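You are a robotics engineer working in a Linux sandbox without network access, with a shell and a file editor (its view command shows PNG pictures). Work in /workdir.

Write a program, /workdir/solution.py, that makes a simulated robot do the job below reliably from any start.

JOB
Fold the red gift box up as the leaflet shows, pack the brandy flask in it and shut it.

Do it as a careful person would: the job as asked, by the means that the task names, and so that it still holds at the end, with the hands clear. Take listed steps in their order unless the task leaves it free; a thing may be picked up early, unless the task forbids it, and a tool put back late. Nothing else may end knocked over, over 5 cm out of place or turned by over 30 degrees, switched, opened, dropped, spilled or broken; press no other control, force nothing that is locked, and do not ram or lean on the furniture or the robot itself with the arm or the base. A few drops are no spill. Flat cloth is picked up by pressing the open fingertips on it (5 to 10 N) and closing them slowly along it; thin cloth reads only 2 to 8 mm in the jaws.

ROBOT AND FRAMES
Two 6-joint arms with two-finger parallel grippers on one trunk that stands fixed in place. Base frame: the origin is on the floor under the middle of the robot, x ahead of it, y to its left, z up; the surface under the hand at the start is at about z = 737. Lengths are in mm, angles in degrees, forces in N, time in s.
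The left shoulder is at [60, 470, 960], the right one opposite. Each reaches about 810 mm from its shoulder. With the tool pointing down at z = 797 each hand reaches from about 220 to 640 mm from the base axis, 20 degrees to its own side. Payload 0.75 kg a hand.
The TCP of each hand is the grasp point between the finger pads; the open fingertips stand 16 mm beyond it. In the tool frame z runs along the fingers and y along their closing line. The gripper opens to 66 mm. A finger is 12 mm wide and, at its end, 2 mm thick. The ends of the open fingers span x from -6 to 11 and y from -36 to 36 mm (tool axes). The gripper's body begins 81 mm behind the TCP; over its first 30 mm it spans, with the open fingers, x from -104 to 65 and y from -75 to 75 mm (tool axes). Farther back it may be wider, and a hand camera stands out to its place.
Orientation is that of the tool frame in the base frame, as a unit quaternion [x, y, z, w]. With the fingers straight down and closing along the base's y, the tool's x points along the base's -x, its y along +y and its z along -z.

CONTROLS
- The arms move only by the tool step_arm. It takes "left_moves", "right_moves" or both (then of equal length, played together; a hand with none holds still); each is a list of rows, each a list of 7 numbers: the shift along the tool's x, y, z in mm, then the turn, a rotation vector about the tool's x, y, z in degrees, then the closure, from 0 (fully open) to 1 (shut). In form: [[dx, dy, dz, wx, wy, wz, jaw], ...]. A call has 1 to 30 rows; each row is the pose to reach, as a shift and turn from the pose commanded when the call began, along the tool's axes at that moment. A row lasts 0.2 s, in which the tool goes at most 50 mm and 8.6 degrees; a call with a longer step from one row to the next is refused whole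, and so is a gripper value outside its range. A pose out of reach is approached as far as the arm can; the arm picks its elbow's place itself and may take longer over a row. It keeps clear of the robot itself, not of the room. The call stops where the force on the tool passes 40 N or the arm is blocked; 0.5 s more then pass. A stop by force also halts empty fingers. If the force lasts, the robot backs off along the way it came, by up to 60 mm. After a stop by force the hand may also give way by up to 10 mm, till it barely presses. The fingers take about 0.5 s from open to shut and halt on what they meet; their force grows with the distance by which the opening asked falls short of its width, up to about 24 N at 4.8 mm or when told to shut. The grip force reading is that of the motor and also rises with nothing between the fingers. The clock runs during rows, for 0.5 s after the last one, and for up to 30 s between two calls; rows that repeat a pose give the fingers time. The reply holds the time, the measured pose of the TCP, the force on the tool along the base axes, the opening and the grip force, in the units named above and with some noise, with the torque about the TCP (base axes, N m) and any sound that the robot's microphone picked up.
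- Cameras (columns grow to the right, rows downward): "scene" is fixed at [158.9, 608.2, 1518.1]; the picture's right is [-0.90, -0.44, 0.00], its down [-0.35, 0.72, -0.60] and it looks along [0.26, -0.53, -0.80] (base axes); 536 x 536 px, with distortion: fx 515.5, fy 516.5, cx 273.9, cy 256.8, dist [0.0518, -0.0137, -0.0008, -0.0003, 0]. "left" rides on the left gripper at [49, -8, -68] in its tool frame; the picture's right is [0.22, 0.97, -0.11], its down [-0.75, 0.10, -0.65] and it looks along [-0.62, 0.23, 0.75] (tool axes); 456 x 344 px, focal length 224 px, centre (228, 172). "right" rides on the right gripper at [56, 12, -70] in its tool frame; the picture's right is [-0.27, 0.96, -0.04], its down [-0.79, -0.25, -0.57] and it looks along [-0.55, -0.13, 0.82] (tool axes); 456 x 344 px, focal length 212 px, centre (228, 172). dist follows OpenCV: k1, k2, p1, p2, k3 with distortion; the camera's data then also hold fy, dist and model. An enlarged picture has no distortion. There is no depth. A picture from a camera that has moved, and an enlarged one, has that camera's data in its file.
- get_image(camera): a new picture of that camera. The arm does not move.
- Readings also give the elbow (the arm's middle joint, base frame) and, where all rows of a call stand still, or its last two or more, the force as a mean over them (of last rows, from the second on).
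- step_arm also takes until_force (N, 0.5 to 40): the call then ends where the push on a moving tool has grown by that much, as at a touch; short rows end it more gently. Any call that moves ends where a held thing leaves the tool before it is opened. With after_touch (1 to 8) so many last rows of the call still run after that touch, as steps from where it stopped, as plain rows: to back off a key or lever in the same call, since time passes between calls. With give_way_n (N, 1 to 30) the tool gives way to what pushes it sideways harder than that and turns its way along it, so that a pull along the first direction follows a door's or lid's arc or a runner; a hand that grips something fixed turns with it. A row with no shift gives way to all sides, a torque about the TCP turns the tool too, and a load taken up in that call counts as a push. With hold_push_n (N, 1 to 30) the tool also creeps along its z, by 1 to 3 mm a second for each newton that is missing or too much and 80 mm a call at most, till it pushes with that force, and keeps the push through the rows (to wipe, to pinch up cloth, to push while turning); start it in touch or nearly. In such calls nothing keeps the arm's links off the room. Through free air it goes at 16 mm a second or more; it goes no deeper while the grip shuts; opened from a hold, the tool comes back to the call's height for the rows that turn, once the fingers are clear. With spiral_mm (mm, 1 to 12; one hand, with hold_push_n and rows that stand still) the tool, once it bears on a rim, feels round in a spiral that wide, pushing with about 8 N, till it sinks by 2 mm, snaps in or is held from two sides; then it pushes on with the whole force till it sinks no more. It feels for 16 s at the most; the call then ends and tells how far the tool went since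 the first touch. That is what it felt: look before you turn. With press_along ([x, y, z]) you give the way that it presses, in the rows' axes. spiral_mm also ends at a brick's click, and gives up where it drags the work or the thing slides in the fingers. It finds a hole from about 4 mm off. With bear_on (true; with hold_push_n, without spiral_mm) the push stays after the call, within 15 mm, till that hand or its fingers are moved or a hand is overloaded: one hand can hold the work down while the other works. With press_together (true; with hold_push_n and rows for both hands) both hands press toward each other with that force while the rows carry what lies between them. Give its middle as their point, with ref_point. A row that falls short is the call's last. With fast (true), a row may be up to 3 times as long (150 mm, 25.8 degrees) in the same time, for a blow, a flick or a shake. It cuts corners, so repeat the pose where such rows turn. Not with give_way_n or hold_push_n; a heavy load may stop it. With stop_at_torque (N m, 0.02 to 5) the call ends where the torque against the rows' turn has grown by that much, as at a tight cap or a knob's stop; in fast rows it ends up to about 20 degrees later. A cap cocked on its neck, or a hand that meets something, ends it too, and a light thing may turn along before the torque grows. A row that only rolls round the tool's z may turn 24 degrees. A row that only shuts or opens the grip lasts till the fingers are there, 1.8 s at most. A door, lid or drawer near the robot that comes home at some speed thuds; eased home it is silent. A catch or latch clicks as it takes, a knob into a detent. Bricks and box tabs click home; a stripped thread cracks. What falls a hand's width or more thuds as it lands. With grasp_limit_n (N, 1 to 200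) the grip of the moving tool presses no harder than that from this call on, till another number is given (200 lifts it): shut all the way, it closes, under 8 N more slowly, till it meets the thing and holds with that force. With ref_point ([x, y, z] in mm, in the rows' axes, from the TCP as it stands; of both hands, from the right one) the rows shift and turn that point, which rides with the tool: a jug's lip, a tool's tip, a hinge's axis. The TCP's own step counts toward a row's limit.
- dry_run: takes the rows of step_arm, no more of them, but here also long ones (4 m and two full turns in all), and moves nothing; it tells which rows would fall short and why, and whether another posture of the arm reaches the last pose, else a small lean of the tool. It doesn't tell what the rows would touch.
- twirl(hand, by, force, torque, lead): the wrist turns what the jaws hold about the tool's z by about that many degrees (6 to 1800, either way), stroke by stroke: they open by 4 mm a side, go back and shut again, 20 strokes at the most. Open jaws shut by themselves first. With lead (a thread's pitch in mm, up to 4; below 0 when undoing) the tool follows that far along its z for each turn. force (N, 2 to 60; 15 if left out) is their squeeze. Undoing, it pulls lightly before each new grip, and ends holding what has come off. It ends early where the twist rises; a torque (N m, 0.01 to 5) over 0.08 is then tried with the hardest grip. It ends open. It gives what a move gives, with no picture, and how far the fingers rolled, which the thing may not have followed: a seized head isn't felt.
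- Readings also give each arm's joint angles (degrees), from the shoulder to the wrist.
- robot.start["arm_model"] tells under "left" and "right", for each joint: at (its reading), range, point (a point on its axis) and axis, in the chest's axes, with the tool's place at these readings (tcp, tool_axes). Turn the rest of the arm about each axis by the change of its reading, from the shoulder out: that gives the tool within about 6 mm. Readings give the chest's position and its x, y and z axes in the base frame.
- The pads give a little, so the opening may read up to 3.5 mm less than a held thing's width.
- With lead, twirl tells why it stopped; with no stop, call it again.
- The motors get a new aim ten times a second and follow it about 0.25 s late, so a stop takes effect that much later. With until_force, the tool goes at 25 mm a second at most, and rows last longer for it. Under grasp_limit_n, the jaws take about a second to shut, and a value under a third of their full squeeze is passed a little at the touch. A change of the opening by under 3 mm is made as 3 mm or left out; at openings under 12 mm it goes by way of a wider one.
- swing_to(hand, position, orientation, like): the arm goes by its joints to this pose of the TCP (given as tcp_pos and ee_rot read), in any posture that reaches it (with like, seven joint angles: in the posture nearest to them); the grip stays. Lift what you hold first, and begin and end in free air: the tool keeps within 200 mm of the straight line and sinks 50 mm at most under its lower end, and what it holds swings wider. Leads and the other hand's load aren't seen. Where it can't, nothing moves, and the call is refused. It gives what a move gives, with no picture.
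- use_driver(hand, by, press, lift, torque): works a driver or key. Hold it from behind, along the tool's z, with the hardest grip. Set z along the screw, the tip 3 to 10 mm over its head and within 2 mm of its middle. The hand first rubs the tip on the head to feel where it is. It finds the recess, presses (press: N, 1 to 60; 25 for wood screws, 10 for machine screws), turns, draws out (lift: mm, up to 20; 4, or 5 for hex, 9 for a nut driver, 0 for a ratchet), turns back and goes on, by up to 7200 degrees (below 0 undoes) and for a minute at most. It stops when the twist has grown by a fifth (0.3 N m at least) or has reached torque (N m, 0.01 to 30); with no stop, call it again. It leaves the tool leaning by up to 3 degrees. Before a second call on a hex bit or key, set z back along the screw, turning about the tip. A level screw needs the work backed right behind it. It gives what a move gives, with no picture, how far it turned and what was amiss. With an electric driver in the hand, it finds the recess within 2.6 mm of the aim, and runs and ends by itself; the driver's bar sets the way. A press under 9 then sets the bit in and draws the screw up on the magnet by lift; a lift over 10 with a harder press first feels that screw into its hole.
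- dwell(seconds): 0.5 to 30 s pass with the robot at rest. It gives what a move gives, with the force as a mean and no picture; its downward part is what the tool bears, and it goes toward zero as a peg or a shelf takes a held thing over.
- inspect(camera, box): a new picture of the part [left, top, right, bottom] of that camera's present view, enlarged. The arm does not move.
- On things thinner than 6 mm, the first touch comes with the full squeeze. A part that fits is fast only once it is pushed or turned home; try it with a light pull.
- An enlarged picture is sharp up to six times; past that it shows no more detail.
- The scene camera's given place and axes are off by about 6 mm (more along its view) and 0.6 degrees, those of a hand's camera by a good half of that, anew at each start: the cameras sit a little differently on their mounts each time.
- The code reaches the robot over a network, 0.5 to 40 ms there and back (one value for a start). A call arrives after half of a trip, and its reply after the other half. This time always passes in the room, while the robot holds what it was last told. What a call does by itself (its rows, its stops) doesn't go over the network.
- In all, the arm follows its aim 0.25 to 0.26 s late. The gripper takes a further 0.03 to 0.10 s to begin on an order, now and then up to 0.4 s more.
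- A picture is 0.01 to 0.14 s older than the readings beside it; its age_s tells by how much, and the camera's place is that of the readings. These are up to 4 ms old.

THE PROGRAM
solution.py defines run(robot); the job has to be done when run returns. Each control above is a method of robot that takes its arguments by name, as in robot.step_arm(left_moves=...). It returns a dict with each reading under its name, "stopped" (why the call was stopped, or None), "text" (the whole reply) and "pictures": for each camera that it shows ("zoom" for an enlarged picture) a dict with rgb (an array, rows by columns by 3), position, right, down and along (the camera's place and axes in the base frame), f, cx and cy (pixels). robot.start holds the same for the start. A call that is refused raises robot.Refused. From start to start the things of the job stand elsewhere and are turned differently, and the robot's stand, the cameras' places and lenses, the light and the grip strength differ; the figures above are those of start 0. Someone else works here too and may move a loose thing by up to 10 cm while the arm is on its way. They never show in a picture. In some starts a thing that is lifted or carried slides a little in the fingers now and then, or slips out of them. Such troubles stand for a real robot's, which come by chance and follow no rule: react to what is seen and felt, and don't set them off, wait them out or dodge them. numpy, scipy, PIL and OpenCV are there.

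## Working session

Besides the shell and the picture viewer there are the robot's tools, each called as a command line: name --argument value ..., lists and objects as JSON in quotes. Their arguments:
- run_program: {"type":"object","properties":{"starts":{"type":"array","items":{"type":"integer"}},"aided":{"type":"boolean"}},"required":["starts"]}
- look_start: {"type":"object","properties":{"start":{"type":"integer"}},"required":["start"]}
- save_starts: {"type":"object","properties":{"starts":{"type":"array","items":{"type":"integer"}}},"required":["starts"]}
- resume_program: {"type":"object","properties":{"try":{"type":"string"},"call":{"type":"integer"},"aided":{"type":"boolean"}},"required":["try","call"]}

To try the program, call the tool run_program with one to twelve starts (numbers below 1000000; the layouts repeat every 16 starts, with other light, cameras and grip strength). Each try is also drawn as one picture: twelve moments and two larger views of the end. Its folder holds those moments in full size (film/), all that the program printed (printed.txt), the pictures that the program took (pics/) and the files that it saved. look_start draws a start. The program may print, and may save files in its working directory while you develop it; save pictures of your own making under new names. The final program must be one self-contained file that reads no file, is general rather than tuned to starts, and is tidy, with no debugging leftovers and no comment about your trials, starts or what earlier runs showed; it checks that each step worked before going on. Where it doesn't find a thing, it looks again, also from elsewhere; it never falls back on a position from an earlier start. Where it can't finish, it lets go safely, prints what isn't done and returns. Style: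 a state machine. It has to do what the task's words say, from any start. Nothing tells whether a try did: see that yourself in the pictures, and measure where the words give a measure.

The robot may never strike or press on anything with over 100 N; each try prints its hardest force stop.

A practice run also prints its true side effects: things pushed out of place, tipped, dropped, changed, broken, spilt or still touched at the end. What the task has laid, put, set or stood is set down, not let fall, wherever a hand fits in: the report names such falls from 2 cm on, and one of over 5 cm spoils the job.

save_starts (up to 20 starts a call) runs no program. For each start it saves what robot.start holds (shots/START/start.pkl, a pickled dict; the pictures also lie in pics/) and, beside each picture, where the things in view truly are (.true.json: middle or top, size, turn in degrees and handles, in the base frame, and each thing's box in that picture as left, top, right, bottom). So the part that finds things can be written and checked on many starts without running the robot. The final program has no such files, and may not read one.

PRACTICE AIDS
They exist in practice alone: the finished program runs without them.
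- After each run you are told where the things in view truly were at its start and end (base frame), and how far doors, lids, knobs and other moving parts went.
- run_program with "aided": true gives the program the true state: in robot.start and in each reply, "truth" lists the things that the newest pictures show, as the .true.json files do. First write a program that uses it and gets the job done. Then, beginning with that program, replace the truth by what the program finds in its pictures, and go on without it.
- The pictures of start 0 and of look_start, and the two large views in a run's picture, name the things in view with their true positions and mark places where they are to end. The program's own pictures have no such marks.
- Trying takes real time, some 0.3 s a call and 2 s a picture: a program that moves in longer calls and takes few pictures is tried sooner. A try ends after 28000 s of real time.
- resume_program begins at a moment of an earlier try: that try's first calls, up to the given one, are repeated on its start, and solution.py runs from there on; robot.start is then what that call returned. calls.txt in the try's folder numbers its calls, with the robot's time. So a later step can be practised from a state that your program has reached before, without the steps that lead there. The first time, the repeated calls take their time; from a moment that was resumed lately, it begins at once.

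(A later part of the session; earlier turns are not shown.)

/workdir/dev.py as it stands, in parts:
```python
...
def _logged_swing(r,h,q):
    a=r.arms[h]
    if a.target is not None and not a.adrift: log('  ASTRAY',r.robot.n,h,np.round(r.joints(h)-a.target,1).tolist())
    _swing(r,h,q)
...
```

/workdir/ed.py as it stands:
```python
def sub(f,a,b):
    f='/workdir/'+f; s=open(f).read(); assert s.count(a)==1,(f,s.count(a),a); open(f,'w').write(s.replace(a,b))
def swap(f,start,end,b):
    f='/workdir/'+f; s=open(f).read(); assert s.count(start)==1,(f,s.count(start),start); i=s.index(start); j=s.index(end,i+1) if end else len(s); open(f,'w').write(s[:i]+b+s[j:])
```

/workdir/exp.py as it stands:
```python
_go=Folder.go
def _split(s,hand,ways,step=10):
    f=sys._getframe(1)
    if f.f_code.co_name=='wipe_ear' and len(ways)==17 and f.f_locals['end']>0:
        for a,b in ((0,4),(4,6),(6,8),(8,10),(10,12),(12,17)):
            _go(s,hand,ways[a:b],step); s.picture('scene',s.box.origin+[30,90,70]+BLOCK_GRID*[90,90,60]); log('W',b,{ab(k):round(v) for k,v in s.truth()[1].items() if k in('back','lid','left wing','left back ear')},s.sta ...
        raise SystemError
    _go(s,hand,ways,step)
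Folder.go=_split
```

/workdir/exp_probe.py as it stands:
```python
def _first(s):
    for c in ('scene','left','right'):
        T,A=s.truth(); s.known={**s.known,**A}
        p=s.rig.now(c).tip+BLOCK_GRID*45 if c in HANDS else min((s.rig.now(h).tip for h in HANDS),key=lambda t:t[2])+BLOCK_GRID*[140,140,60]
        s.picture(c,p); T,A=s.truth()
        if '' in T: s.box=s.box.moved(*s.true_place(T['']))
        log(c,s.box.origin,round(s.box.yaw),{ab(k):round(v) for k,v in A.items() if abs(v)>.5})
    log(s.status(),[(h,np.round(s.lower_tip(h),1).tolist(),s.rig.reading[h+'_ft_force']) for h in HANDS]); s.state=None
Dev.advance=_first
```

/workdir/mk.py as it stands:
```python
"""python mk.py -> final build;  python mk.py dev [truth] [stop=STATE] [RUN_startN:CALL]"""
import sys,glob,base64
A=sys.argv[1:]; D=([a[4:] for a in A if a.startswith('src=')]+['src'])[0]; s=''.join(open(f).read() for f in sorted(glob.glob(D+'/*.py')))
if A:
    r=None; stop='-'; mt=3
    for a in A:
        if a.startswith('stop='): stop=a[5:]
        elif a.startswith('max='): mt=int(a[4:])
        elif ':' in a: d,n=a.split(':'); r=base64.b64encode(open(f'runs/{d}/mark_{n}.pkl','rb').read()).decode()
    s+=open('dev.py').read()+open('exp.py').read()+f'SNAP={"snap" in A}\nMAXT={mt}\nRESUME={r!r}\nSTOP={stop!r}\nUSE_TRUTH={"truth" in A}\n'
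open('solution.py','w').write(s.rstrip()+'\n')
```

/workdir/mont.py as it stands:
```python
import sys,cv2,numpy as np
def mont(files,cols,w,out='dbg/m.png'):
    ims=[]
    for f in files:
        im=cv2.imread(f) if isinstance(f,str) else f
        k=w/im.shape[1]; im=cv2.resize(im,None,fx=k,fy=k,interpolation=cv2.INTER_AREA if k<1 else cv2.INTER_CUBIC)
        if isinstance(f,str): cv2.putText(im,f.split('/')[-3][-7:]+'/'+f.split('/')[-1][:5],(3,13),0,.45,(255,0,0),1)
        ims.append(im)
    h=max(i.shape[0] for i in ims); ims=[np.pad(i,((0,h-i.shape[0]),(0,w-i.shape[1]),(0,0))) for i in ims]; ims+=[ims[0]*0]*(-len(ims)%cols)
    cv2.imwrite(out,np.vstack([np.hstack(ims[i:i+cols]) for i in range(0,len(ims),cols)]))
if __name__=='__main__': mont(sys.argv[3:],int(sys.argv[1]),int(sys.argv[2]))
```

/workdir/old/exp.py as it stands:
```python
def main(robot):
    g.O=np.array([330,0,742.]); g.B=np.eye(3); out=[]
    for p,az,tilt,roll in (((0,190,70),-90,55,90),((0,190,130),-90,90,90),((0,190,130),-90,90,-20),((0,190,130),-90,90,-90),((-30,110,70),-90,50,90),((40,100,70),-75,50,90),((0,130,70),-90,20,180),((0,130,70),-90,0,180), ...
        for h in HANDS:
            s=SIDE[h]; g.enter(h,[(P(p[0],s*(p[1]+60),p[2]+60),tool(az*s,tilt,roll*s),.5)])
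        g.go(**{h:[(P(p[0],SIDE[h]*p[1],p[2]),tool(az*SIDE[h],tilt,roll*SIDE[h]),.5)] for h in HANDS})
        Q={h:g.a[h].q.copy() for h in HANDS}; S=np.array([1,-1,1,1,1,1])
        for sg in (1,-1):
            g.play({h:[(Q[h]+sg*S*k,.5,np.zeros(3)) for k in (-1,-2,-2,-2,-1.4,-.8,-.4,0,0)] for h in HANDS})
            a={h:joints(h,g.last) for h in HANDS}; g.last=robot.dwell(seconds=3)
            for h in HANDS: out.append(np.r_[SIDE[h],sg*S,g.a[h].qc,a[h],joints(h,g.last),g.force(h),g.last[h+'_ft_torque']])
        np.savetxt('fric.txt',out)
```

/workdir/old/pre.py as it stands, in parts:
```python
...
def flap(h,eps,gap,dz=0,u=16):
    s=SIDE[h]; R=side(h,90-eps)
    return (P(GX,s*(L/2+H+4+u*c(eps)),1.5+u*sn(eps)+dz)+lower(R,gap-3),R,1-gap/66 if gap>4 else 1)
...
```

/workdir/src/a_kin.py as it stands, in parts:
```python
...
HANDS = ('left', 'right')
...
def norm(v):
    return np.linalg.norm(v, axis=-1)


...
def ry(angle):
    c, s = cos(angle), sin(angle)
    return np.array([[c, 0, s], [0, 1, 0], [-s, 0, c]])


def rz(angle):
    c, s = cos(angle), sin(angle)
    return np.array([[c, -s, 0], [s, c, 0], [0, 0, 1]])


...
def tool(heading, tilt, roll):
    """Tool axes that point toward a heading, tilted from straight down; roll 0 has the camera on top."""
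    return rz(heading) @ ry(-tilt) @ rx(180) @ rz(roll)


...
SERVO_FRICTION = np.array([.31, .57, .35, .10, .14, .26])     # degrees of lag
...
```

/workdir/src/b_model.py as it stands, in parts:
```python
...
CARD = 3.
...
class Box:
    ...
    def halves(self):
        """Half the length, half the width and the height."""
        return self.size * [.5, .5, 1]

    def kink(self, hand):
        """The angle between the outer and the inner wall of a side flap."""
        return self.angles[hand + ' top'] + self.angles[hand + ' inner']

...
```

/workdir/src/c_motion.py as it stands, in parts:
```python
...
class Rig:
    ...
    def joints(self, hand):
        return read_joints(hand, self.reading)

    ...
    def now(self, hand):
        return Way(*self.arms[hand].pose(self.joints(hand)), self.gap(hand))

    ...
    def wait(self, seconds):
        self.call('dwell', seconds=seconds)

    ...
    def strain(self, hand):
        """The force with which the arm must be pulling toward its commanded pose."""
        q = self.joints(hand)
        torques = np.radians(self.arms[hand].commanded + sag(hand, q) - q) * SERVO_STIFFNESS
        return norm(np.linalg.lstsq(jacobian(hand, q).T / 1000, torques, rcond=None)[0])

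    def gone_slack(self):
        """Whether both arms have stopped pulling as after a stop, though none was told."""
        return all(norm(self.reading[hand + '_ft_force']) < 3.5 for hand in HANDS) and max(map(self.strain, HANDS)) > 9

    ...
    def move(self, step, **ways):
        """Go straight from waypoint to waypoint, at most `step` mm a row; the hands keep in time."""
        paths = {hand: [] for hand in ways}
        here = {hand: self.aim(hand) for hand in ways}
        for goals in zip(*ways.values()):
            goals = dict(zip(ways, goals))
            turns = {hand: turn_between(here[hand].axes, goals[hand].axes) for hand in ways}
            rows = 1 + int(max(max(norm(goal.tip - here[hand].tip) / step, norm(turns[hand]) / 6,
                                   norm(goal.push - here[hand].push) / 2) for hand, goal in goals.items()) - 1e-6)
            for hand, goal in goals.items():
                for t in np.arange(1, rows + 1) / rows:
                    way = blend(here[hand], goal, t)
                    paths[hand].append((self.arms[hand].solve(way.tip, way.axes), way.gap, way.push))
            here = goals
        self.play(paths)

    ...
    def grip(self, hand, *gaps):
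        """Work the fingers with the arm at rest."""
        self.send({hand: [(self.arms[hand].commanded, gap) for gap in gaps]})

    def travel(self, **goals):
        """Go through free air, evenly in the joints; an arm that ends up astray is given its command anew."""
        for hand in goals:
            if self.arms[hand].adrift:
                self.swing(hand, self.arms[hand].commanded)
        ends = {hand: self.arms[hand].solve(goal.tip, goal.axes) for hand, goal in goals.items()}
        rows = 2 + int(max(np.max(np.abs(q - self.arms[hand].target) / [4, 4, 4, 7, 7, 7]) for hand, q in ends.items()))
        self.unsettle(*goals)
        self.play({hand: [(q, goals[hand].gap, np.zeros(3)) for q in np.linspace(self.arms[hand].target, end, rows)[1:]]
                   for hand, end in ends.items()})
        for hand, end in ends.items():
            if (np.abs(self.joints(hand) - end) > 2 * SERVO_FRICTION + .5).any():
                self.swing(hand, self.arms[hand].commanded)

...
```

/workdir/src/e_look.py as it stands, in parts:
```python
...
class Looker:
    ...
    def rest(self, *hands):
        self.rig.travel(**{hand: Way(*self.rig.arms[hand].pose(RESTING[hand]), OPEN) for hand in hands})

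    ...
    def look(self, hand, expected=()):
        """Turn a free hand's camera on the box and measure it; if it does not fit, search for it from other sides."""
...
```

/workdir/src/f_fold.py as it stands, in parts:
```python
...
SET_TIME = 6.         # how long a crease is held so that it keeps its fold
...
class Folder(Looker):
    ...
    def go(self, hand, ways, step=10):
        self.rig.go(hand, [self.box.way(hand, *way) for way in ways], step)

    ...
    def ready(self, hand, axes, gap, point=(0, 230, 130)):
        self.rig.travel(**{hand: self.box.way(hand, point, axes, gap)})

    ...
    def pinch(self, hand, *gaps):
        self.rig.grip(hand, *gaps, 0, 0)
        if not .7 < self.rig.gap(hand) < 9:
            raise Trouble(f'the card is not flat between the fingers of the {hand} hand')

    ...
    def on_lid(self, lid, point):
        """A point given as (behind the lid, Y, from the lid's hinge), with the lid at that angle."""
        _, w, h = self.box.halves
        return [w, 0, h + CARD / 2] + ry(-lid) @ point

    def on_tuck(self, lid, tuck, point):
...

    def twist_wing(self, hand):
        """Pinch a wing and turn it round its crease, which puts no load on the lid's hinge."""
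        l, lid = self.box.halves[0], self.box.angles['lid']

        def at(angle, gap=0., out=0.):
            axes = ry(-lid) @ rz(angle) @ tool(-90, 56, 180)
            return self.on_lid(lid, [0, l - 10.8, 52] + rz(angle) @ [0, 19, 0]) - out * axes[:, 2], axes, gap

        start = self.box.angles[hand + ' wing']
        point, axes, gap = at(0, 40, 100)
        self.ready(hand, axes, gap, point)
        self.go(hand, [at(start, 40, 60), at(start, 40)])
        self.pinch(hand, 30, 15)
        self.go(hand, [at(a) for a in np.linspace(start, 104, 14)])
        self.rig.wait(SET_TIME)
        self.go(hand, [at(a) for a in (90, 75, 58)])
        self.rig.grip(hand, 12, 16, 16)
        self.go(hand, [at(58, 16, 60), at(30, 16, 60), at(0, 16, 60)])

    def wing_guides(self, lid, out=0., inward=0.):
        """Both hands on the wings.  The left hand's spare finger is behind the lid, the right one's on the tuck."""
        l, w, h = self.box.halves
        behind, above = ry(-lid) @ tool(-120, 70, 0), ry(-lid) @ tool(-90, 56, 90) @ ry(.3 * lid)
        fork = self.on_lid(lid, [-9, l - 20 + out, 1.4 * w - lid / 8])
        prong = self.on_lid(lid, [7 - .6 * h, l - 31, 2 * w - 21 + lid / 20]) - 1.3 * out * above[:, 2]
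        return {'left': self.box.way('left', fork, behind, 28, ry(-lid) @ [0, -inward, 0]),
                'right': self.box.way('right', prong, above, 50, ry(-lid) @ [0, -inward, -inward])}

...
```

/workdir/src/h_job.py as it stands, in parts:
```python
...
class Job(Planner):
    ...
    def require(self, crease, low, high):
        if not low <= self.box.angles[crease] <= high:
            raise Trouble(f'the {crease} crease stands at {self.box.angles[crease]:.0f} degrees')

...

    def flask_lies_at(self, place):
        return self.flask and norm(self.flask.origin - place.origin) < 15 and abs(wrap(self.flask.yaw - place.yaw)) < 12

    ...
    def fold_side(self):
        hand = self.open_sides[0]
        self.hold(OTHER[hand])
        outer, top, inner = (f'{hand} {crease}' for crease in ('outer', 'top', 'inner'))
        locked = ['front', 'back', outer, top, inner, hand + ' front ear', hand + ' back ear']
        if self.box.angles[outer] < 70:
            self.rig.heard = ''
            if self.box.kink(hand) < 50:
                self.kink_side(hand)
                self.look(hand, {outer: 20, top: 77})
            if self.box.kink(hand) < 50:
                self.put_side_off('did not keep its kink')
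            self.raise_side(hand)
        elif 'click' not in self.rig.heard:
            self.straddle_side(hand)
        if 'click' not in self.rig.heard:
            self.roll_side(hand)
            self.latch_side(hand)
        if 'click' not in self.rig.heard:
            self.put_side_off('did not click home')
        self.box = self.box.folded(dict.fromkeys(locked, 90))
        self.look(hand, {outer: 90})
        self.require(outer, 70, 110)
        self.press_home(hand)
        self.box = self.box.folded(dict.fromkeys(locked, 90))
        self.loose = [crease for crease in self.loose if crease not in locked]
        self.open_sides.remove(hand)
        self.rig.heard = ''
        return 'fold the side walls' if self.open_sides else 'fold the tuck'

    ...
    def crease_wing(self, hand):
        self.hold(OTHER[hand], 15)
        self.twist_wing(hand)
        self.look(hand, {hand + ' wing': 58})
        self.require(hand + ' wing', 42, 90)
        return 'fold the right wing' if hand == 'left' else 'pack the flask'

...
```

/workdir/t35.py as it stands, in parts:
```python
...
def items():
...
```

resume_program --try "103_start242" --call 182 --aided true

```text
start 242: the program ran to its end; ended at 460 s after 45 calls; force stops 0; side effects: gift box front is still touched; gift box left back ear is still touched; picture: runs/105_start242/film.png
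truly, at the start (base frame, mm): red gift box middle [344.0, 239.0, 746.0], turned -71.0 degrees; brandy flask middle [519.0, -239.0, 757.0], turned -21.0 degrees; red gift box inside top [348.0, 240.0, 748.0], turned -71.0 degrees; red gift box front wall middle [266.0, 213.0, 746.0], turned to 0.0 degrees (shut 90.0, open 0.0); red gift box back wall middle [423.0, 265.0, 746.0], turned to -0.0 degrees (shut 90.0, open 0.0); red gift box right outer wall middle [381.0, 129.0, 746.0], turned to -0.0 degrees (shut 90.0, open 0.0); red gift box left outer wall middle [307.0, 349.0, 746.0], turned to -0.0 degrees (shut 90.0, open 0.0); red gift box right front ear middle [302.0, 110.0, 746.0], turned to -0.0 degrees (shut 90.0, open 0.0); red gift box left front ear middle [233.0, 317.0, 746.0], turned to -0.0 degrees (shut 90.0, open 0.0); red gift box right back ear middle [456.0, 161.0, 746.0], turned to 0.0 degrees (shut 90.0, open 0.0); red gift box left back ear middle [386.0, 368.0, 746.0], turned to 0.0 degrees (shut 90.0, open 0.0); red gift box right wall top middle [391.0, 100.0, 746.0], turned to -0.0 degrees (shut 90.0, open 0.0); red gift box left wall top middle [298.0, 378.0, 746.0], turned to -0.0 degrees (shut 90.0, open 0.0); red gift box lid middle [499.0, 291.0, 746.0], turned to -0.0 degrees (shut 90.0, open 0.0); red gift box right inner wall middle [400.0, 72.0, 746.0], turned to -0.0 degrees (shut 90.0, open 0.0); red gift box left inner wall middle [288.0, 406.0, 746.0], turned to -0.0 degrees (shut 90.0, open 0.0)
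truly, at the end (base frame, mm): red gift box middle [352.0, 6.0, 746.0], turned -90.0 degrees; brandy flask middle [555.0, -281.0, 757.0], turned -22.0 degrees; red gift box inside top [356.0, 6.0, 748.0], turned -90.0 degrees; red gift box front wall middle [294.0, 6.0, 773.0], turned to 84.9 degrees (shut 90.0, open 0.0); red gift box left outer wall middle [351.0, 122.0, 747.0], turned to 0.7 degrees (shut 90.0, open 0.0); red gift box left front ear middle [317.0, 93.0, 774.0], turned to 86.6 degrees (shut 90.0, open 0.0); red gift box back wall middle [416.0, 7.0, 772.0], turned to 71.5 degrees (shut 90.0, open 0.0); red gift box right front ear middle [295.0, -103.0, 772.0], turned to 1.2 degrees (shut 90.0, open 0.0); red gift box left wall top middle [351.0, 153.0, 747.0], turned to 6.0 degrees (shut 90.0, open 0.0); red gift box left lid wing middle [434.0, 104.0, 852.0], turned to -0.1 degrees (shut 90.0, open 0.0); red gift box right outer wall middle [352.0, -110.0, 747.0], turned to 2.0 degrees (shut 90.0, open 0.0); red gift box lid middle [434.0, 7.0, 851.0], turned to 7.7 degrees (shut 90.0, open 0.0); red gift box left inner wall middle [351.0, 182.0, 754.0], turned to 6.8 degrees (shut 90.0, open 0.0); red gift box right back ear middle [416.0, -102.0, 770.0], turned to -1.2 degrees (shut 90.0, open 0.0); red gift box right lid wing middle [435.0, -90.0, 852.0], turned to 1.3 degrees (shut 90.0, open 0.0); red gift box tuck flap middle [448.0, 7.0, 927.0], turned to 1.4 degrees (shut 90.0, open 0.0)
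truly, parts that move: red gift box front wall turns from 90 (shut) to 0 (open) degrees: 0 at the start, 0 to 86.8 on the way, 84.9 at the end; red gift box back wall turns from 90 (shut) to 0 (open) degrees: -0 at the start, -0 to 81.4 on the way, 71.5 at the end; red gift box right outer wall turns from 90 (shut) to 0 (open) degrees: -0 at the start, -0 to 2.3 on the way, 2 at the end; red gift box left outer wall turns from 90 (shut) to 0 (open) degrees: -0 at the start, -0 to 1 on the way, 0.7 at the end; red gift box right front ear turns from 90 (shut) to 0 (open) degrees: -0 at the start, -0 to 1.2 on the way, 1.2 at the end; red gift box left front ear turns from 90 (shut) to 0 (open) degrees: -0 at the start, -0 to 146.5 on the way, 86.6 at the end; red gift box right back ear turns from 90 (shut) to 0 (open) degrees: 0 at the start, -1.2 to 0 on the way, -1.2 at the end; red gift box left back ear turns from 90 (shut) to 0 (open) degrees: 0 at the start, -1.2 to 147 on the way, 147 at the end
```

```bash
cd /workdir && d=$(ls -d runs/* | tail -1); grep "^W\|bear_on" $d/full.txt | cut -c1-200
```

```text
W 4 {'lbe': 37, 'lw': 0, 'back': 81, 'lid': 8} [-2 -1 -1] t0 l 41,121,19 g0 F11 r -58,27,29 g2 F16
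W 6 {'lbe': 58, 'lw': 0, 'back': 81, 'lid': 8} [-2 -1 -1] t0 l 27,113,25 g0 F11 r -58,27,29 g2 F15
W 8 {'lbe': 75, 'lw': 0, 'back': 79, 'lid': 8} [-2 -1 -1] t0 l 16,102,28 g0 F10 r -58,27,29 g2 F15
W 10 {'lbe': 91, 'lw': 0, 'back': 79, 'lid': 8} [-2 -1 -1] t0 l 11,88,28 g0 F10 r -58,27,29 g2 F14
W 12 {'lbe': 105, 'lw': 0, 'back': 77, 'lid': 8} [-2 -1 -1] t0 l 16,76,29 g0 F10 r -58,27,29 g2 F14
W 17 {'lbe': 147, 'back': 72, 'lw': 0, 'lid': 8} [-2 -1 -1] t0 l 37,57,24 g0 F10 r -58,27,29 g2 F14
```

```bash
cd /workdir; python - <<'E'
import glob,numpy as np
R=[]
for f in sorted(glob.glob('runs/103_start*/strain.txt')):
    a=np.loadtxt(f); m=(a[:,1]<3.5)&(a[:,3]<3.5)
    R+=[(max(r[2],r[4]),f[14:17],*r) for r in a[m]]
print(len(R)); 
for r in sorted(R,reverse=True)[:12]: print(*r)
E
for s in 242 243 258; do grep "look.*lw:" runs/103_start$s/full.txt | head -12 | cut -c1-100; done; echo; for f in runs/103_start2{40,41,44,45,46,47,48,49,52}/full.txt runs/08[1-9]_start*/full.txt; do awk -v f=$f '/^#.*fold the tuck/{exit} /look.*[lr]w:/{print substr(f,6,13), $0}' $f | cut -c1-110; done | head -30
```

```text
7
10.3 240 84.0 2.7 7.1 2.8 10.3
7.7 240 47.0 2.8 7.7 1.8 4.3
7.6 248 66.0 3.1 7.6 2.8 7.4
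7.3 240 61.0 3.1 7.3 3.2 5.4
7.2 240 51.0 2.8 7.2 3.4 2.0
5.8 243 262.0 3.0 5.2 3.1 5.8
4.7 248 492.0 1.5 4.7 2.4 2.8
   look16 err [126  15] [2. 5. 1.] rfe:81/90 lw:13/23 ro:84/90
   look17 err [118  10] [2. 4. 1.] tuck:6/0 lid:3/8 lw:15/23
   look28 err [115  12] [4. 5. 1.] rw:6/1 tuck:13/0 lid:0/6 lw:46/51
   look29 err [94  6] [4. 4. 1.] tuck:12/0 lid:1/6 lw:46/51
   look32 err [122  12] [4. 5. 1.] rw:6/1 tuck:12/0 lid:1/6 lw:41/51
   look16 err [126  11] [-1.  2.  0.] lw:11/17
   look17 err [206   6] [-1.  1. -1.] tuck:8/1 lid:2/6 lw:12/17
   look21 err [158  79] [1. 1. 2.] lid:-0/4 lw:10/38 lfe:-14/86 lbe:-6/85

103_start241/    look15 err [122   2] [-0.  0. -0.] rw:-3/1
103_start241/    look16 err [134   4] [-0. -0. -0.] rw:-3/1
085_start208/    look16 err [105   1] [ 1. -0. -0.] rw:-3/1
085_start214/    look13 err [178   2] [1. 1. 1.] lw:-4/0
085_start214/    look15 err [132   7] [ 1.  2. -0.] lbe:91/87 lw:-4/0 ri:90/99
085_start214/    look16 err [84  2] [1. 2. 0.] lw:-5/0 lfe:94/90
085_start218/    look17 err [89  4] [ 0. -1. -1.] rw:-5/0
085_start218/    look18 err [90 12] [ 0. -1. -1.] rw:-5/0
085_start218/    look19 err [65  4] [-0. -1. -1.] rw:-4/0
```

```bash
cd /workdir && cat > e.py <<'E'
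from ed import *
sub('src/f_fold.py','''        return [w, 0, h + CARD / 2] + ry(-lid) @ point
''','''        return [w, 0, CARD / 2] + ry(90 - self.box.angles['back']) @ ([0, 0, h] + ry(-lid) @ point)
''')
swap('src/f_fold.py',"    def twist_wing(","    def wing_guides(",'''    def twist_wing(self, hand, peak, rest):
        """Pinch a wing and turn it round its crease, which puts no load on the lid's hinge; let it go where it will rest."""
        l, lid = self.box.halves[0], self.box.angles['lid']

        def at(angle, gap=0., out=0.):
            axes = ry(90 - self.box.angles['back'] - lid) @ rz(angle) @ tool(-90, 56, 180)
            return self.on_lid(lid, [0, l - 10.8, 52] + rz(angle) @ [0, 19, 0]) - out * axes[:, 2], axes, gap

        start = self.box.angles[hand + ' wing']
        point, axes, gap = at(0, 40, 100)
        self.ready(hand, axes, gap, point)
        self.go(hand, [at(start, 40, 60), at(start, 40)])
        self.pinch(hand, 30, 15)
        self.go(hand, [at(a) for a in np.linspace(start, peak, 14)])
        self.rig.wait(SET_TIME)
        self.go(hand, [at(a) for a in np.linspace(peak, rest, 4)[1:]])
        self.rig.grip(hand, 12, 16, 16)
        self.go(hand, [at(a, 16, 60) for a in (rest, rest / 2, 0)])

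''')
sub('src/h_job.py',"self.twist_wing(hand)","self.twist_wing(hand, 104, 58)")
sub('src/h_job.py','''            self.rig.heard = ''
            if self.box.kink(hand) < 50:
''','''            self.clear_wing(hand)
            self.rig.heard = ''
            if self.box.kink(hand) < 50:
''')
sub('src/h_job.py','''    def flask_lies_at(''','''    def clear_wing(self, hand):
        """Straighten a wing that has got bent into the way of the side flap."""
        wing = hand + ' wing'
        if self.box.angles[wing] > 8:
            self.twist_wing(hand, -min(self.box.angles[wing] + 12, 40), 0)
            self.look(hand, {wing: 0})
            self.require(wing, -30, 12)

    def flask_lies_at(''')
sub('src/c_motion.py','''        for hand, end in ends.items():
            if (np.abs(self.joints(hand) - end) > 2 * SERVO_FRICTION + .5).any():
''','''        for hand, goal in goals.items():
            if norm(self.now(hand).tip - goal.tip) > 7:
''')
sub('src/c_motion.py',"max(map(self.strain, HANDS)) > 9","max(map(self.strain, HANDS)) > 12")
E
python e.py; : > exp.py; sed -i "s/np.round(r.joints(h)-a.target,1).tolist())/round(norm(r.now(h).tip-r.aim(h).tip),1))/" dev.py; python - <<'E'
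import glob,numpy as np,re
# predicted strain while a hand pins or holds
for s in (240,245,246,249):
    d=f'runs/103_start{s}'; a={int(r[0]):r for r in np.loadtxt(d+'/strain.txt')}
    out={}
    for l in open(d+'/full.txt'):
        m=re.match(r'(\d+) (\w+)\+',l)
        if m and int(m[1]) in a: r=a[int(m[1])]; out.setdefault(m[2],[]).append(max(r[2],r[4]))
    print(s,{k:(round(min(v)),round(max(v))) for k,v in out.items() if k in('touch_flap','scoop','pinch_flap','wipe_ear','kink_side','knead_side','twist_wing')})
E
python mk.py dev 103_start243:332 "stop=fold the tuck"
```

```text
240 {'touch_flap': (13, 26), 'scoop': (11, 26), 'pinch_flap': (8, 26), 'wipe_ear': (12, 24), 'kink_side': (19, 20), 'knead_side': (17, 18), 'twist_wing': (24, 27)}
245 {'touch_flap': (8, 28), 'scoop': (10, 28), 'pinch_flap': (6, 28), 'wipe_ear': (11, 25), 'kink_side': (16, 21), 'knead_side': (13, 19), 'twist_wing': (23, 28)}
246 {'touch_flap': (10, 25), 'scoop': (11, 25), 'pinch_flap': (11, 24), 'wipe_ear': (10, 24), 'kink_side': (22, 24), 'knead_side': (16, 18), 'twist_wing': (24, 26)}
249 {'touch_flap': (15, 25), 'scoop': (10, 25), 'pinch_flap': (7, 25), 'wipe_ear': (9, 24), 'kink_side': (18, 21), 'knead_side': (17, 19), 'twist_wing': (22, 24)}
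```

resume_program --try "103_start243" --call 332 --aided true

```text
start 243: the program ran to its end; ended at 1163 s after 139 calls; force stops 0; side effects: none; picture: runs/106_start243/film.png
truly, at the start (base frame, mm): red gift box middle [276.0, 203.0, 743.0], turned -75.0 degrees; brandy flask middle [449.0, 6.0, 754.0], turned 12.0 degrees; red gift box inside top [280.0, 204.0, 745.0], turned -75.0 degrees; red gift box right inner wall middle [322.0, 35.0, 743.0], turned to -0.0 degrees (shut 90.0, open 0.0); red gift box right wall top middle [314.0, 63.0, 743.0], turned to -0.0 degrees (shut 90.0, open 0.0); red gift box right outer wall middle [306.0, 92.0, 743.0], turned to -0.0 degrees (shut 90.0, open 0.0); red gift box right front ear middle [228.0, 78.0, 743.0], turned to -0.0 degrees (shut 90.0, open 0.0); red gift box right back ear middle [381.0, 120.0, 743.0], turned to 0.0 degrees (shut 90.0, open 0.0); red gift box left back ear middle [323.0, 328.0, 743.0], turned to 0.0 degrees (shut 90.0, open 0.0); red gift box left inner wall middle [230.0, 372.0, 743.0], turned to -0.0 degrees (shut 90.0, open 0.0); red gift box left wall top middle [237.0, 343.0, 743.0], turned to -0.0 degrees (shut 90.0, open 0.0); red gift box left outer wall middle [245.0, 314.0, 743.0], turned to -0.0 degrees (shut 90.0, open 0.0); red gift box front wall middle [199.0, 182.0, 743.0], turned to 0.0 degrees (shut 90.0, open 0.0); red gift box left lid wing middle [405.0, 339.0, 743.0], turned to 0.0 degrees (shut 90.0, open 0.0); red gift box right lid wing middle [456.0, 153.0, 743.0], turned to 0.0 degrees (shut 90.0, open 0.0); red gift box back wall middle [354.0, 225.0, 743.0], turned to -0.0 degrees (shut 90.0, open 0.0)
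truly, at the end (base frame, mm): red gift box middle [359.0, 8.0, 743.0], turned -90.0 degrees; brandy flask middle [578.0, -245.0, 754.0], turned -4.0 degrees; red gift box inside top [364.0, 8.0, 745.0], turned -90.0 degrees; red gift box right lid wing middle [409.0, -88.0, 850.0], turned to 0.0 degrees (shut 90.0, open 0.0); red gift box right wall top middle [359.0, -77.0, 797.0], turned to 91.2 degrees (shut 90.0, open 0.0); red gift box right outer wall middle [359.0, -80.0, 770.0], turned to 89.5 degrees (shut 90.0, open 0.0); red gift box tuck flap middle [402.0, 8.0, 924.0], turned to 1.2 degrees (shut 90.0, open 0.0); red gift box right inner wall middle [359.0, -73.0, 771.0], turned to 88.0 degrees (shut 90.0, open 0.0); red gift box right back ear middle [390.0, -77.0, 769.0], turned to 89.4 degrees (shut 90.0, open 0.0)
truly, parts that move: red gift box right inner wall turns from 90 (shut) to 0 (open) degrees: -0 at the start, -1 to 123.2 on the way, 88 at the end; red gift box right wall top turns from 90 (shut) to 0 (open) degrees: -0 at the start, -0.9 to 126.9 on the way, 91.2 at the end; red gift box right outer wall turns from 90 (shut) to 0 (open) degrees: -0 at the start, -6.7 to 90.5 on the way, 89.5 at the end; red gift box right front ear turns from 90 (shut) to 0 (open) degrees: -0 at the start, -0 to 157.6 on the way, 89.5 at the end; red gift box right back ear turns from 90 (shut) to 0 (open) degrees: 0 at the start, -3.6 to 149.8 on the way, 89.4 at the end; red gift box left back ear turns from 90 (shut) to 0 (open) degrees: 0 at the start, -3.6 to 150.2 on the way, 88.2 at the end; red gift box left inner wall turns from 90 (shut) to 0 (open) degrees: -0 at the start, -33.5 to 19.2 on the way, -9.4 at the end; red gift box left wall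 top turns from 90 (shut) to 0 (open) degrees: -0 at the start, -2.4 to 36.6 on the way, 15.3 at the end
fold the side walls: the left side wall did not keep its kink
fold the side walls: the left side wall did not keep its kink
fold the side walls: the left side wall did not keep its kink
```

```bash
cd /workdir && d=$(ls -d runs/* | tail -1); grep -v "N.\]$" $d/full.txt | grep "look\|twist\|kink\|TEXT\|TROUB\|^#\|ASTR\|SLACK" | cut -c1-150
```

```text
#332 fold the side walls
   look0 err [199   3] [-2.  1. -0.] tuck:7/1 lid:2/6 lw:11/17
   look1 err [119   0] [-1.  0. -1.]
354 twist_wing+11 [ 1 -0 1] t0 l 45,97,107 g40 F8 r -54,33,27 g2 F14
356 twist_wing+13 lw=-27 [ 1 -0 -0] t0 l 60,94,109 g2 F8 r -54,33,27 g2 F12
357 twist_wing+14 [ 1 -0 -0] t0 l 60,94,109 g2 F10 r -54,33,27 g2 F12
358 twist_wing+15 lw=-0 [ 1 -0 1] t0 l 50,97,107 g2 F11 r -54,33,27 g2 F12
359 twist_wing+16 lw=-5 [ 1 -0 1] t0 l 49,97,107 g16 F3 r -54,33,27 g2 F13
360 twist_wing+17 [ 1 -0 1] t0 l 48,145,141 g16 F10 r -54,33,27 g2 F12
   look2 err [118   1] [-1. -0. -1.]
366 kink_side+9 [1 0 1] t0 l -16,193,41 g66 F7 r -54,32,27 g2 F13
367 kink_side+10 lo=60 [1 0 1] t0 l -15,87,56 g66 F13 r -54,33,26 g2 F14
368 kink_side+12 lbe=117 lfe=117 li=-16 lo=92 lt=20 [ 21 -26 -12] t0 l 32,47,83 g49 F18 r -39,45,24 g4 F24
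  TEXT 369 ['stopped in row 6 (left hand): the held thing left the tool; the commanded pose is now the measured one']
369 kink_side+12 lbe=100 lfe=100 li=-5 lt=9 [ 16 -19 -4] t0 l 11,57,89 g41 F1 r -41,45,23 g2 F4
370 kink_side+12 lbe=96 lfe=95 [ 15 -18 -3] t0 l 9,58,89 g42 F11 r -41,45,23 g2 F24
371 kink_side+12 lbe=88 lfe=88 li=-2 lo=57 lt=6 [ 14 -14 -2] t0 l -15,84,45 g40 F7 r -42,41,23 g2 F15
372 kink_side+15 [ 14 -13 -2] t0 l -15,84,45 g40 F8 r -42,41,23 g2 F16
373 kink_side+16 [ 14 -13 -2] t0 l -15,176,134 g66 F8 r -42,40,23 g2 F16
   look3 err [80  2] [-2. -1. -0.]
  TROUBLE 378 ['fold_side', 'put_side_off'] the left side wall did not keep its kink
   look4 err [175   6] [-1.  1. -0.]
#389 fold the side walls
   look5 err [178   7] [-1.  1. -0.]
   look6 err [77  3] [-1.  0. -0.]
407 kink_side+9 [1 1 0] t0 l -16,194,42 g66 F7 r -53,34,25 g2 F14
408 kink_side+10 lfe=90 lo=90 lt=10 [ 6 -5 -3] t0 l -3,98,58 g65 F13 r -50,36,25 g2 F16
409 kink_side+12 lbe=117 lfe=117 li=-22 lt=26 [ 24 -27 -12] t0 l 29,46,82 g49 F20 r -36,48,23 g4 F23
  TEXT 410 ['stopped in row 6 (left hand): the held thing left the tool; the commanded pose is now the measured one']
410 kink_side+12 lbe=100 lfe=100 li=-10 lt=13 [ 19 -20 -4] t0 l 11,56,87 g42 F4 r -38,48,22 g2 F3
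411 kink_side+12 lbe=98 lfe=97 [ 18 -18 -3] t0 l 9,57,87 g42 F11 r -38,47,22 g2 F20
412 kink_side+12 lbe=88 lfe=88 li=-5 lo=58 lt=9 [ 13 -12 -2] t0 l -15,85,45 g40 F8 r -43,42,22 g2 F13
413 kink_side+15 [ 13 -12 -2] t0 l -15,84,45 g40 F6 r -43,41,22 g2 F13
414 kink_side+16 [ 12 -11 -2] t0 l -14,177,134 g66 F10 r -44,41,22 g2 F13
   look7 err [79  1] [-2.  0. -0.]
  TROUBLE 419 ['fold_side', 'put_side_off'] the left side wall did not keep its kink
   look8 err [172   6] [-1.  1. -0.]
#430 fold the side walls
   look9 err [180   8] [-1.  1. -0.]
   look10 err [80  3] [-1. -0. -0.]
448 kink_side+9 [1 0 0] t0 l -15,193,42 g66 F6 r -53,34,27 g2 F11
449 kink_side+10 lfe=90 lo=90 lt=14 [ 7 -6 -4] t0 l -3,98,58 g65 F13 r -49,37,27 g2 F13
450 kink_side+12 lbe=118 lfe=117 li=-34 lt=37 [ 25 -29 -12] t0 l 29,44,82 g49 F19 r -36,49,24 g4 F20
  TEXT 451 ['stopped in row 6 (left hand): the held thing left the tool; the commanded pose is now the measured one']
451 kink_side+12 lbe=102 lfe=102 li=-18 lt=21 [ 19 -21 -4] t0 l 10,54,87 g41 F4 r -37,49,24 g2 F2
452 kink_side+12 lbe=98 lfe=98 [ 19 -20 -3] t0 l 6,55,88 g41 F11 r -38,48,24 g2 F25
453 kink_side+12 lbe=88 lfe=88 li=-10 lo=57 lt=15 [ 14 -12 -2] t0 l -14,85,45 g40 F8 r -42,41,24 g2 F13
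454 kink_side+15 [ 14 -12 -2] t0 l -14,85,45 g40 F8 r -42,41,24 g2 F13
455 kink_side+16 [ 13 -11 -2] t0 l -15,176,132 g66 F9 r -43,41,23 g2 F13
   look11 err [71  3] [-1. -1. -0.]
  TROUBLE 460 ['fold_side', 'put_side_off'] the left side wall did not keep its kink
   look12 err [177   4] [-1.  1. -0.]
#471 fold the side walls
```

```bash
cd /workdir; cp exp_probe.py exp.py; python mk.py dev 103_start243:332; sed -n 366,369p runs/106_start243/calls.txt; for f in runs/0[78]*_start*/full.txt runs/103*/full.txt; do grep -H "kink_side+12" $f | grep "lo=[89]" | sed 's/runs.//; s/.full.txt//; s/kink_side+12//' | cut -c1-105; done | tail -75
```

```text
366 883.2 s step_arm
367 889.4 s step_arm
368 896.2 s step_arm
369 898.5 s step_arm
073_start2:303  li=18 lo=89 lt=62 [-3 -0 -1] t0 l -18,7,86 g40 F10 r -55,33,28 g2 F14
073_start8:299  li=18 lo=83 lt=70 [0 0 0] t0 l -18,20,82 g39 F9 r -54,39,24 g2 F16
076_start13:381  li=17 lo=84 lt=70 [ 0 -1 -0] t0 l -17,17,82 g40 F10 r -50,38,26 g2 F14
076_start2:336  li=16 lo=89 lt=65 [-3 -1 -1] t0 l -18,7,85 g40 F9 r -56,33,29 g2 F14
076_start9:343  li=17 lo=84 lt=67 [-0 -2 -0] t0 l -18,15,81 g40 F9 r -55,34,25 g2 F12
077_start160:314  li=17 lo=83 lt=70 [ 1 -1 -0] t0 l -18,22,82 g39 F10 r -53,42,22 g2 F15
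077_start162:333  li=18 lo=90 lt=64 [-3 -1 -0] t0 l -18,7,85 g40 F9 r -54,33,27 g2 F12
077_start163:357  li=20 lo=88 lt=62 [ 1 -0 -1] t0 l -17,8,84 g40 F10 r -54,36,26 g2 F11
077_start168:346  li=17 lo=84 lt=68 [ 0 -0 -0] t0 l -18,19,82 g40 F9 r -54,40,24 g2 F14
077_start172:346  li=15 lo=84 lt=70 [-2 -0 -0] t0 l -18,14,84 g39 F10 r -52,37,24 g2 F15
077_start173:326  li=14 lo=83 lt=74 [-0 -1 0] t0 l -17,18,81 g40 F10 r -51,39,23 g2 F14
077_start174:322  lfe=90 li=19 lo=88 lt=65 [ 1 -2 1] t0 l -16,14,83 g39 F9 r -53,42,25 g2 F11
077_start175:372  front=92 lfe=97 lo=8 lt=115 [ 0 -1 0] t0 l -13,77,56 g37 F23 r -50,40,16 g2 F12
078_start178:335  li=18 lo=90 lt=64 [-3 -1 -1] t0 l -18,8,86 g40 F11 r -56,35,27 g2 F11
078_start179:373  lfe=89 li=11 lo=88 lt=68 [ 3 -2 0] t0 l -18,7,86 g40 F10 r -52,36,25 g2 F12
078_start183:495  li=20 lo=80 lt=65 [ 0 -0 -0] t0 l -18,26,83 g40 F9 r -48,37,21 g2 F15
078_start185:348  li=14 lo=84 lt=67 [-0 0 -0] t0 l -17,15,85 g40 F9 r -56,36,23 g2 F12
078_start189:381  li=16 lo=85 lt=65 [-0 -0 1] t0 l -18,16,85 g40 F8 r -50,38,27 g2 F15
085_start208:331  li=18 lo=85 lt=62 [-1 -0 1] t0 l -18,21,86 g39 F9 r -53,44,22 g2 F15
085_start211:350  li=15 lo=88 lt=65 [ 1 -0 1] t0 l -17,7,85 g40 F10 r -54,34,28 g2 F12
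085_start216:339  li=16 lo=84 lt=65 [1 1 1] t0 l -18,20,85 g40 F8 r -53,40,25 g2 F14
085_start220:350  lbe=89 li=18 lo=84 lt=63 [-2 -1 -1] t0 l -17,14,86 g39 F9 r -53,38,25 g2 F14
088_start226:334  li=16 lo=90 lt=64 [-3 -0 -1] t0 l -18,7,86 g40 F11 r -56,35,26 g2 F13
088_start227:344  li=16 lo=89 lt=62 [ 2 1 -0] t0 l -17,7,86 g40 F9 r -54,34,27 g2 F12
089_start226:326  li=10 lo=89 lt=70 lid=7 [-2 -1 -1] t0 l -18,8,86 g39 F11 r -55,35,25 g2 F14
089_start227:332  lfe=89 li=16 lo=89 lt=62 [ 0 0 -0] t0 l -17,7,86 g40 F9 r -54,33,26 g2 F15
103_start240:326  li=19 lo=85 lt=62 [-1 -1 -0] t0 l -17,21,86 g40 F9 r -54,44,22 g2 F15
103_start242:338  lbe=100 lfe=104 li=-17 lo=91 lt=0 lw=66 [ 29 -31 -12] t0 l 32,52,79 g40 F5 r -30,49,24 
103_start243:356  back=84 lbe=109 lfe=137 li=-24 lo=92 lw=67 [ 27 -33 -13] t0 l 26,47,78 g41 F17 r -34,51
103_start248:334  li=15 lo=85 lt=65 [ 1 -0 0] t0 l -18,19,85 g40 F9 r -53,40,23 g2 F15
103_start249:343  li=16 lo=85 lt=63 [-1 -0 0] t0 l -16,16,86 g40 F10 r -55,35,25 g2 F14
103_start252:349  lfe=89 li=20 lo=85 lt=61 [-2 -1 -1] t0 l -17,14,87 g40 F10 r -52,38,25 g2 F13
103_start258:357  lbe=89 lfe=92 li=-7 lo=89 lt=-23 lw=38 [ 31 -33 -10] t0 l 29,52,72 g40 F4 r -26,60,23 g
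```

resume_program --try "106_start243" --call 368 --aided true

```text
start 243: the program ran to its end; ended at 896 s after 3 calls; force stops 0; side effects: gift box front is still touched; gift box left roll is still touched; gift box left inner is still touched; picture: runs/107_start243/film.png
truly, at the start (base frame, mm): red gift box middle [276.0, 203.0, 743.0], turned -75.0 degrees; brandy flask middle [449.0, 6.0, 754.0], turned 12.0 degrees; red gift box inside top [280.0, 204.0, 745.0], turned -75.0 degrees; red gift box right inner wall middle [322.0, 35.0, 743.0], turned to -0.0 degrees (shut 90.0, open 0.0); red gift box right wall top middle [314.0, 63.0, 743.0], turned to -0.0 degrees (shut 90.0, open 0.0); red gift box right outer wall middle [306.0, 92.0, 743.0], turned to -0.0 degrees (shut 90.0, open 0.0); red gift box right front ear middle [228.0, 78.0, 743.0], turned to -0.0 degrees (shut 90.0, open 0.0); red gift box right back ear middle [381.0, 120.0, 743.0], turned to 0.0 degrees (shut 90.0, open 0.0); red gift box left back ear middle [323.0, 328.0, 743.0], turned to 0.0 degrees (shut 90.0, open 0.0); red gift box left inner wall middle [230.0, 372.0, 743.0], turned to -0.0 degrees (shut 90.0, open 0.0); red gift box left wall top middle [237.0, 343.0, 743.0], turned to -0.0 degrees (shut 90.0, open 0.0); red gift box left outer wall middle [245.0, 314.0, 743.0], turned to -0.0 degrees (shut 90.0, open 0.0); red gift box front wall middle [199.0, 182.0, 743.0], turned to 0.0 degrees (shut 90.0, open 0.0); red gift box left lid wing middle [405.0, 339.0, 743.0], turned to 0.0 degrees (shut 90.0, open 0.0); red gift box right lid wing middle [456.0, 153.0, 743.0], turned to 0.0 degrees (shut 90.0, open 0.0); red gift box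 back wall middle [354.0, 225.0, 743.0], turned to -0.0 degrees (shut 90.0, open 0.0)
truly, at the end (base frame, mm): red gift box middle [374.0, -10.0, 743.0], turned -102.0 degrees; brandy flask middle [578.0, -245.0, 754.0], turned -4.0 degrees; red gift box left inner wall middle [390.0, 70.0, 829.0], turned to -16.1 degrees (shut 90.0, open 0.0); red gift box left wall top middle [391.0, 74.0, 800.0], turned to 19.4 degrees (shut 90.0, open 0.0); red gift box front wall middle [322.0, 1.0, 770.0], turned to 91.4 degrees (shut 90.0, open 0.0); red gift box left lid wing middle [443.0, 74.0, 850.0], turned to -4.8 degrees (shut 90.0, open 0.0); red gift box left outer wall middle [391.0, 76.0, 770.0], turned to 91.5 degrees (shut 90.0, open 0.0); red gift box right inner wall middle [358.0, -90.0, 771.0], turned to 88.0 degrees (shut 90.0, open 0.0); red gift box left front ear middle [357.0, 69.0, 768.0], turned to 116.8 degrees (shut 90.0, open 0.0); red gift box right wall top middle [357.0, -93.0, 797.0], turned to 91.2 degrees (shut 90.0, open 0.0); red gift box right outer wall middle [356.0, -97.0, 770.0], turned to 89.5 degrees (shut 90.0, open 0.0); red gift box lid middle [423.0, -20.0, 849.0], turned to 5.7 degrees (shut 90.0, open 0.0); red gift box back wall middle [427.0, -21.0, 770.0], turned to 89.3 degrees (shut 90.0, open 0.0); red gift box tuck flap middle [416.0, -19.0, 924.0], turned to 1.2 degrees (shut 90.0, open 0.0); red gift box right lid wing middle [403.0, -114.0, 850.0], turned to 0.0 degrees (shut 90.0, open 0.0); leaflet middle [707.0, 254.0, 875.0], turned -84.0 degrees
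truly, parts that move: red gift box right inner wall turns from 90 (shut) to 0 (open) degrees: -0 at the start, -0 to 88 on the way, 88 at the end; red gift box right wall top turns from 90 (shut) to 0 (open) degrees: -0 at the start, -0 to 91.2 on the way, 91.2 at the end; red gift box right outer wall turns from 90 (shut) to 0 (open) degrees: -0 at the start, -0 to 89.5 on the way, 89.5 at the end; red gift box right front ear turns from 90 (shut) to 0 (open) degrees: -0 at the start, -0 to -0 on the way, -0 at the end; red gift box right back ear turns from 90 (shut) to 0 (open) degrees: 0 at the start, 0 to 89.5 on the way, 89.5 at the end; red gift box left back ear turns from 90 (shut) to 0 (open) degrees: 0 at the start, 0 to 117.4 on the way, 117.4 at the end; red gift box left inner wall turns from 90 (shut) to 0 (open) degrees: -0 at the start, -16.5 to 5.6 on the way, -16.1 at the end; red gift box left wall top turns from 90 (shut) to 0 (open) degrees: -0 at the start, -0 to 19.7 on the way, 19.4 at the end
```

```bash
cd /workdir && d=$(ls -d runs/* | tail -1); cut -c1-300 $d/log.txt; python mont.py 3 560 $d/pics/*.png
```

```text
#332 fold the side walls
scene [377. -12. 741.] -12 {'li': -16, 'lt': 20, 'front': 91, 'lw': -5, 'lo': 92, 'ri': 88, 'lfe': 117, 'rt': 91, 'ro': 90, 'lbe': 117, 'lid': 6, 'back': 89, 'tuck': 1}
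left [377. -12. 741.] -12 {'li': -16, 'lt': 20, 'front': 91, 'lw': -5, 'lo': 92, 'ri': 88, 'lfe': 117, 'rt': 91, 'ro': 90, 'lbe': 117, 'rbe': 90, 'lid': 6, 'back': 89}
right [377. -12. 741.] -12 {'li': -16, 'lt': 19, 'front': 91, 'lw': -5, 'lo': 92, 'ri': 88, 'lfe': 117, 'rt': 91, 'ro': 90, 'lbe': 117, 'lid': 6, 'back': 89, 'tuck': 1}
lbe=117 lfe=117 li=-16 lo=92 lt=19 lw=-5 [0 0 0] t0 l -5,74,83 g49 F18 r -55,32,24 g4 F23 [('left', [-11.8, 87.0, 62.8], [8.5, 16.2, 2.3]), ('right', [-52.9, 31.2, 24.0], [-3.3, -13.1, 18.9])]
#335 None
```

View /workdir/dbg/m.png

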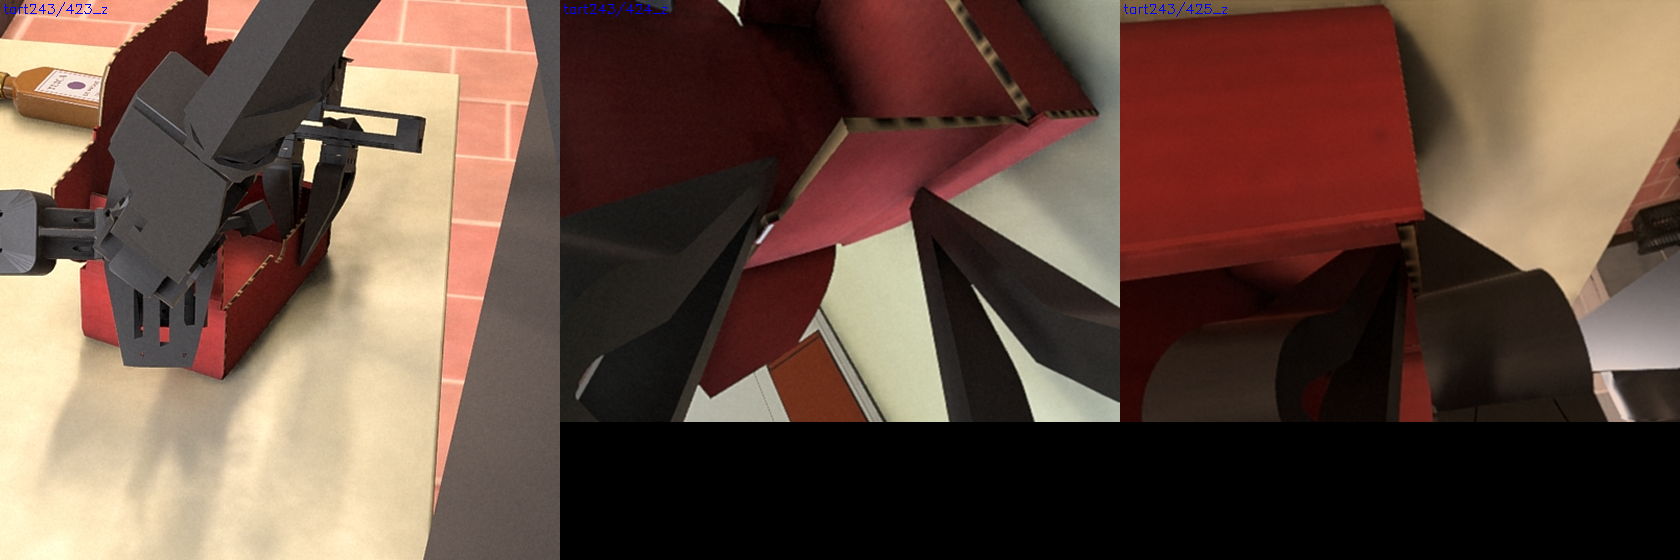

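```bash
cd /workdir; for f in runs/07[78]_start*/full.txt runs/08[589]*/full.txt runs/103*/full.txt; do awk -v f=$f '/^box/{match($0,/\[[0-9. ]*\] flask/); sz=substr($0,RSTART,RLENGTH-6)} /fold_tuck\+7/{exit} !/look/&&match($0,/ lid=-?[0-9]+/){v=v substr($0,RSTART+4,RLENGTH-4)} END{printf "%s%s%s; ", substr(f,15,3), substr(sz,12), v}' $f; done; echo; sed -n '/^def measure_box/,/^def search_box/p' src/d_vision.py
```

```text
160 51.]=5; 161 45.]; 162 54.]=8=12=8; 163 54.]=8; 164 48.]=5; 166 47.]; 168 51.]=6; 170 48.]; 172 53.]=7; 173 52.]=5; 174 54.]=7=4; 175 45.]; 177 45.]; 178 54.]=8; 179 54.]=8; 180 48.]=7; 181 45.]=4=-0; 182 47.]=4; 183 48.]; 185 52.]=7; 186 47.]=5; 187 48.]; 189 52.]=4; 191 45.]; 208 52.]=6; 209 45.]; 211 54.]=8=4; 212 48.]=6; 213 45.]; 214 47.]=4; 215 48.]=15=1; 216 52.]=6; 218 47.]=6; 219 48.]; 220 54.]=7; 223 45.]; 226 54.]=7; 227 54.]=7; 229 45.]; 226 54.]=8=11=7; 227 54.]=7; 240 52.]=18=7; 241 45.]; 242 54.]=8=16=7; 243 54.]=7=17=6=-1; 244 48.]=6; 245 45.]; 246 46.]; 247 48.]=4; 248 51.]=6; 249 51.]=7; 252 53.]=7=5; 258 54.]=8=4; 
def measure_box(views, box, free, unsure):
    """The box that fits the pictures best: free creases may have crept, unsure ones may stand at any angle."""
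    spreads = {crease: 15 if crease in unsure else 6 for crease in (*free, *unsure)}
    box = refine_box(views, box, spreads, (20, 12, 7))
    for crease in unsure:
        start = box.angles[crease]
        angle = max(start + np.arange(-6 * ((start + 45) // 6), (94 if crease == 'lid' else 120) - start, 6), key=lambda angle:
                    agreement(views, box.folded({crease: angle})) @ [1, -1] - abs(angle - start) / 12)
        box = box.folded({crease: angle})
    if box.angles['back'] > 85 and 'lid' in spreads:
        scores = {angle: max(frame_score(view, box.folded({'lid': angle})) for view in views) for angle in range(30, 97)}
        if max(scores.values()) > .4:
            box = box.folded({'lid': max(scores, key=scores.get)})
            spreads['lid'] = .1
    return refine_box(views, box, spreads, (8, 5, 4))


def search_box(views, box):
```

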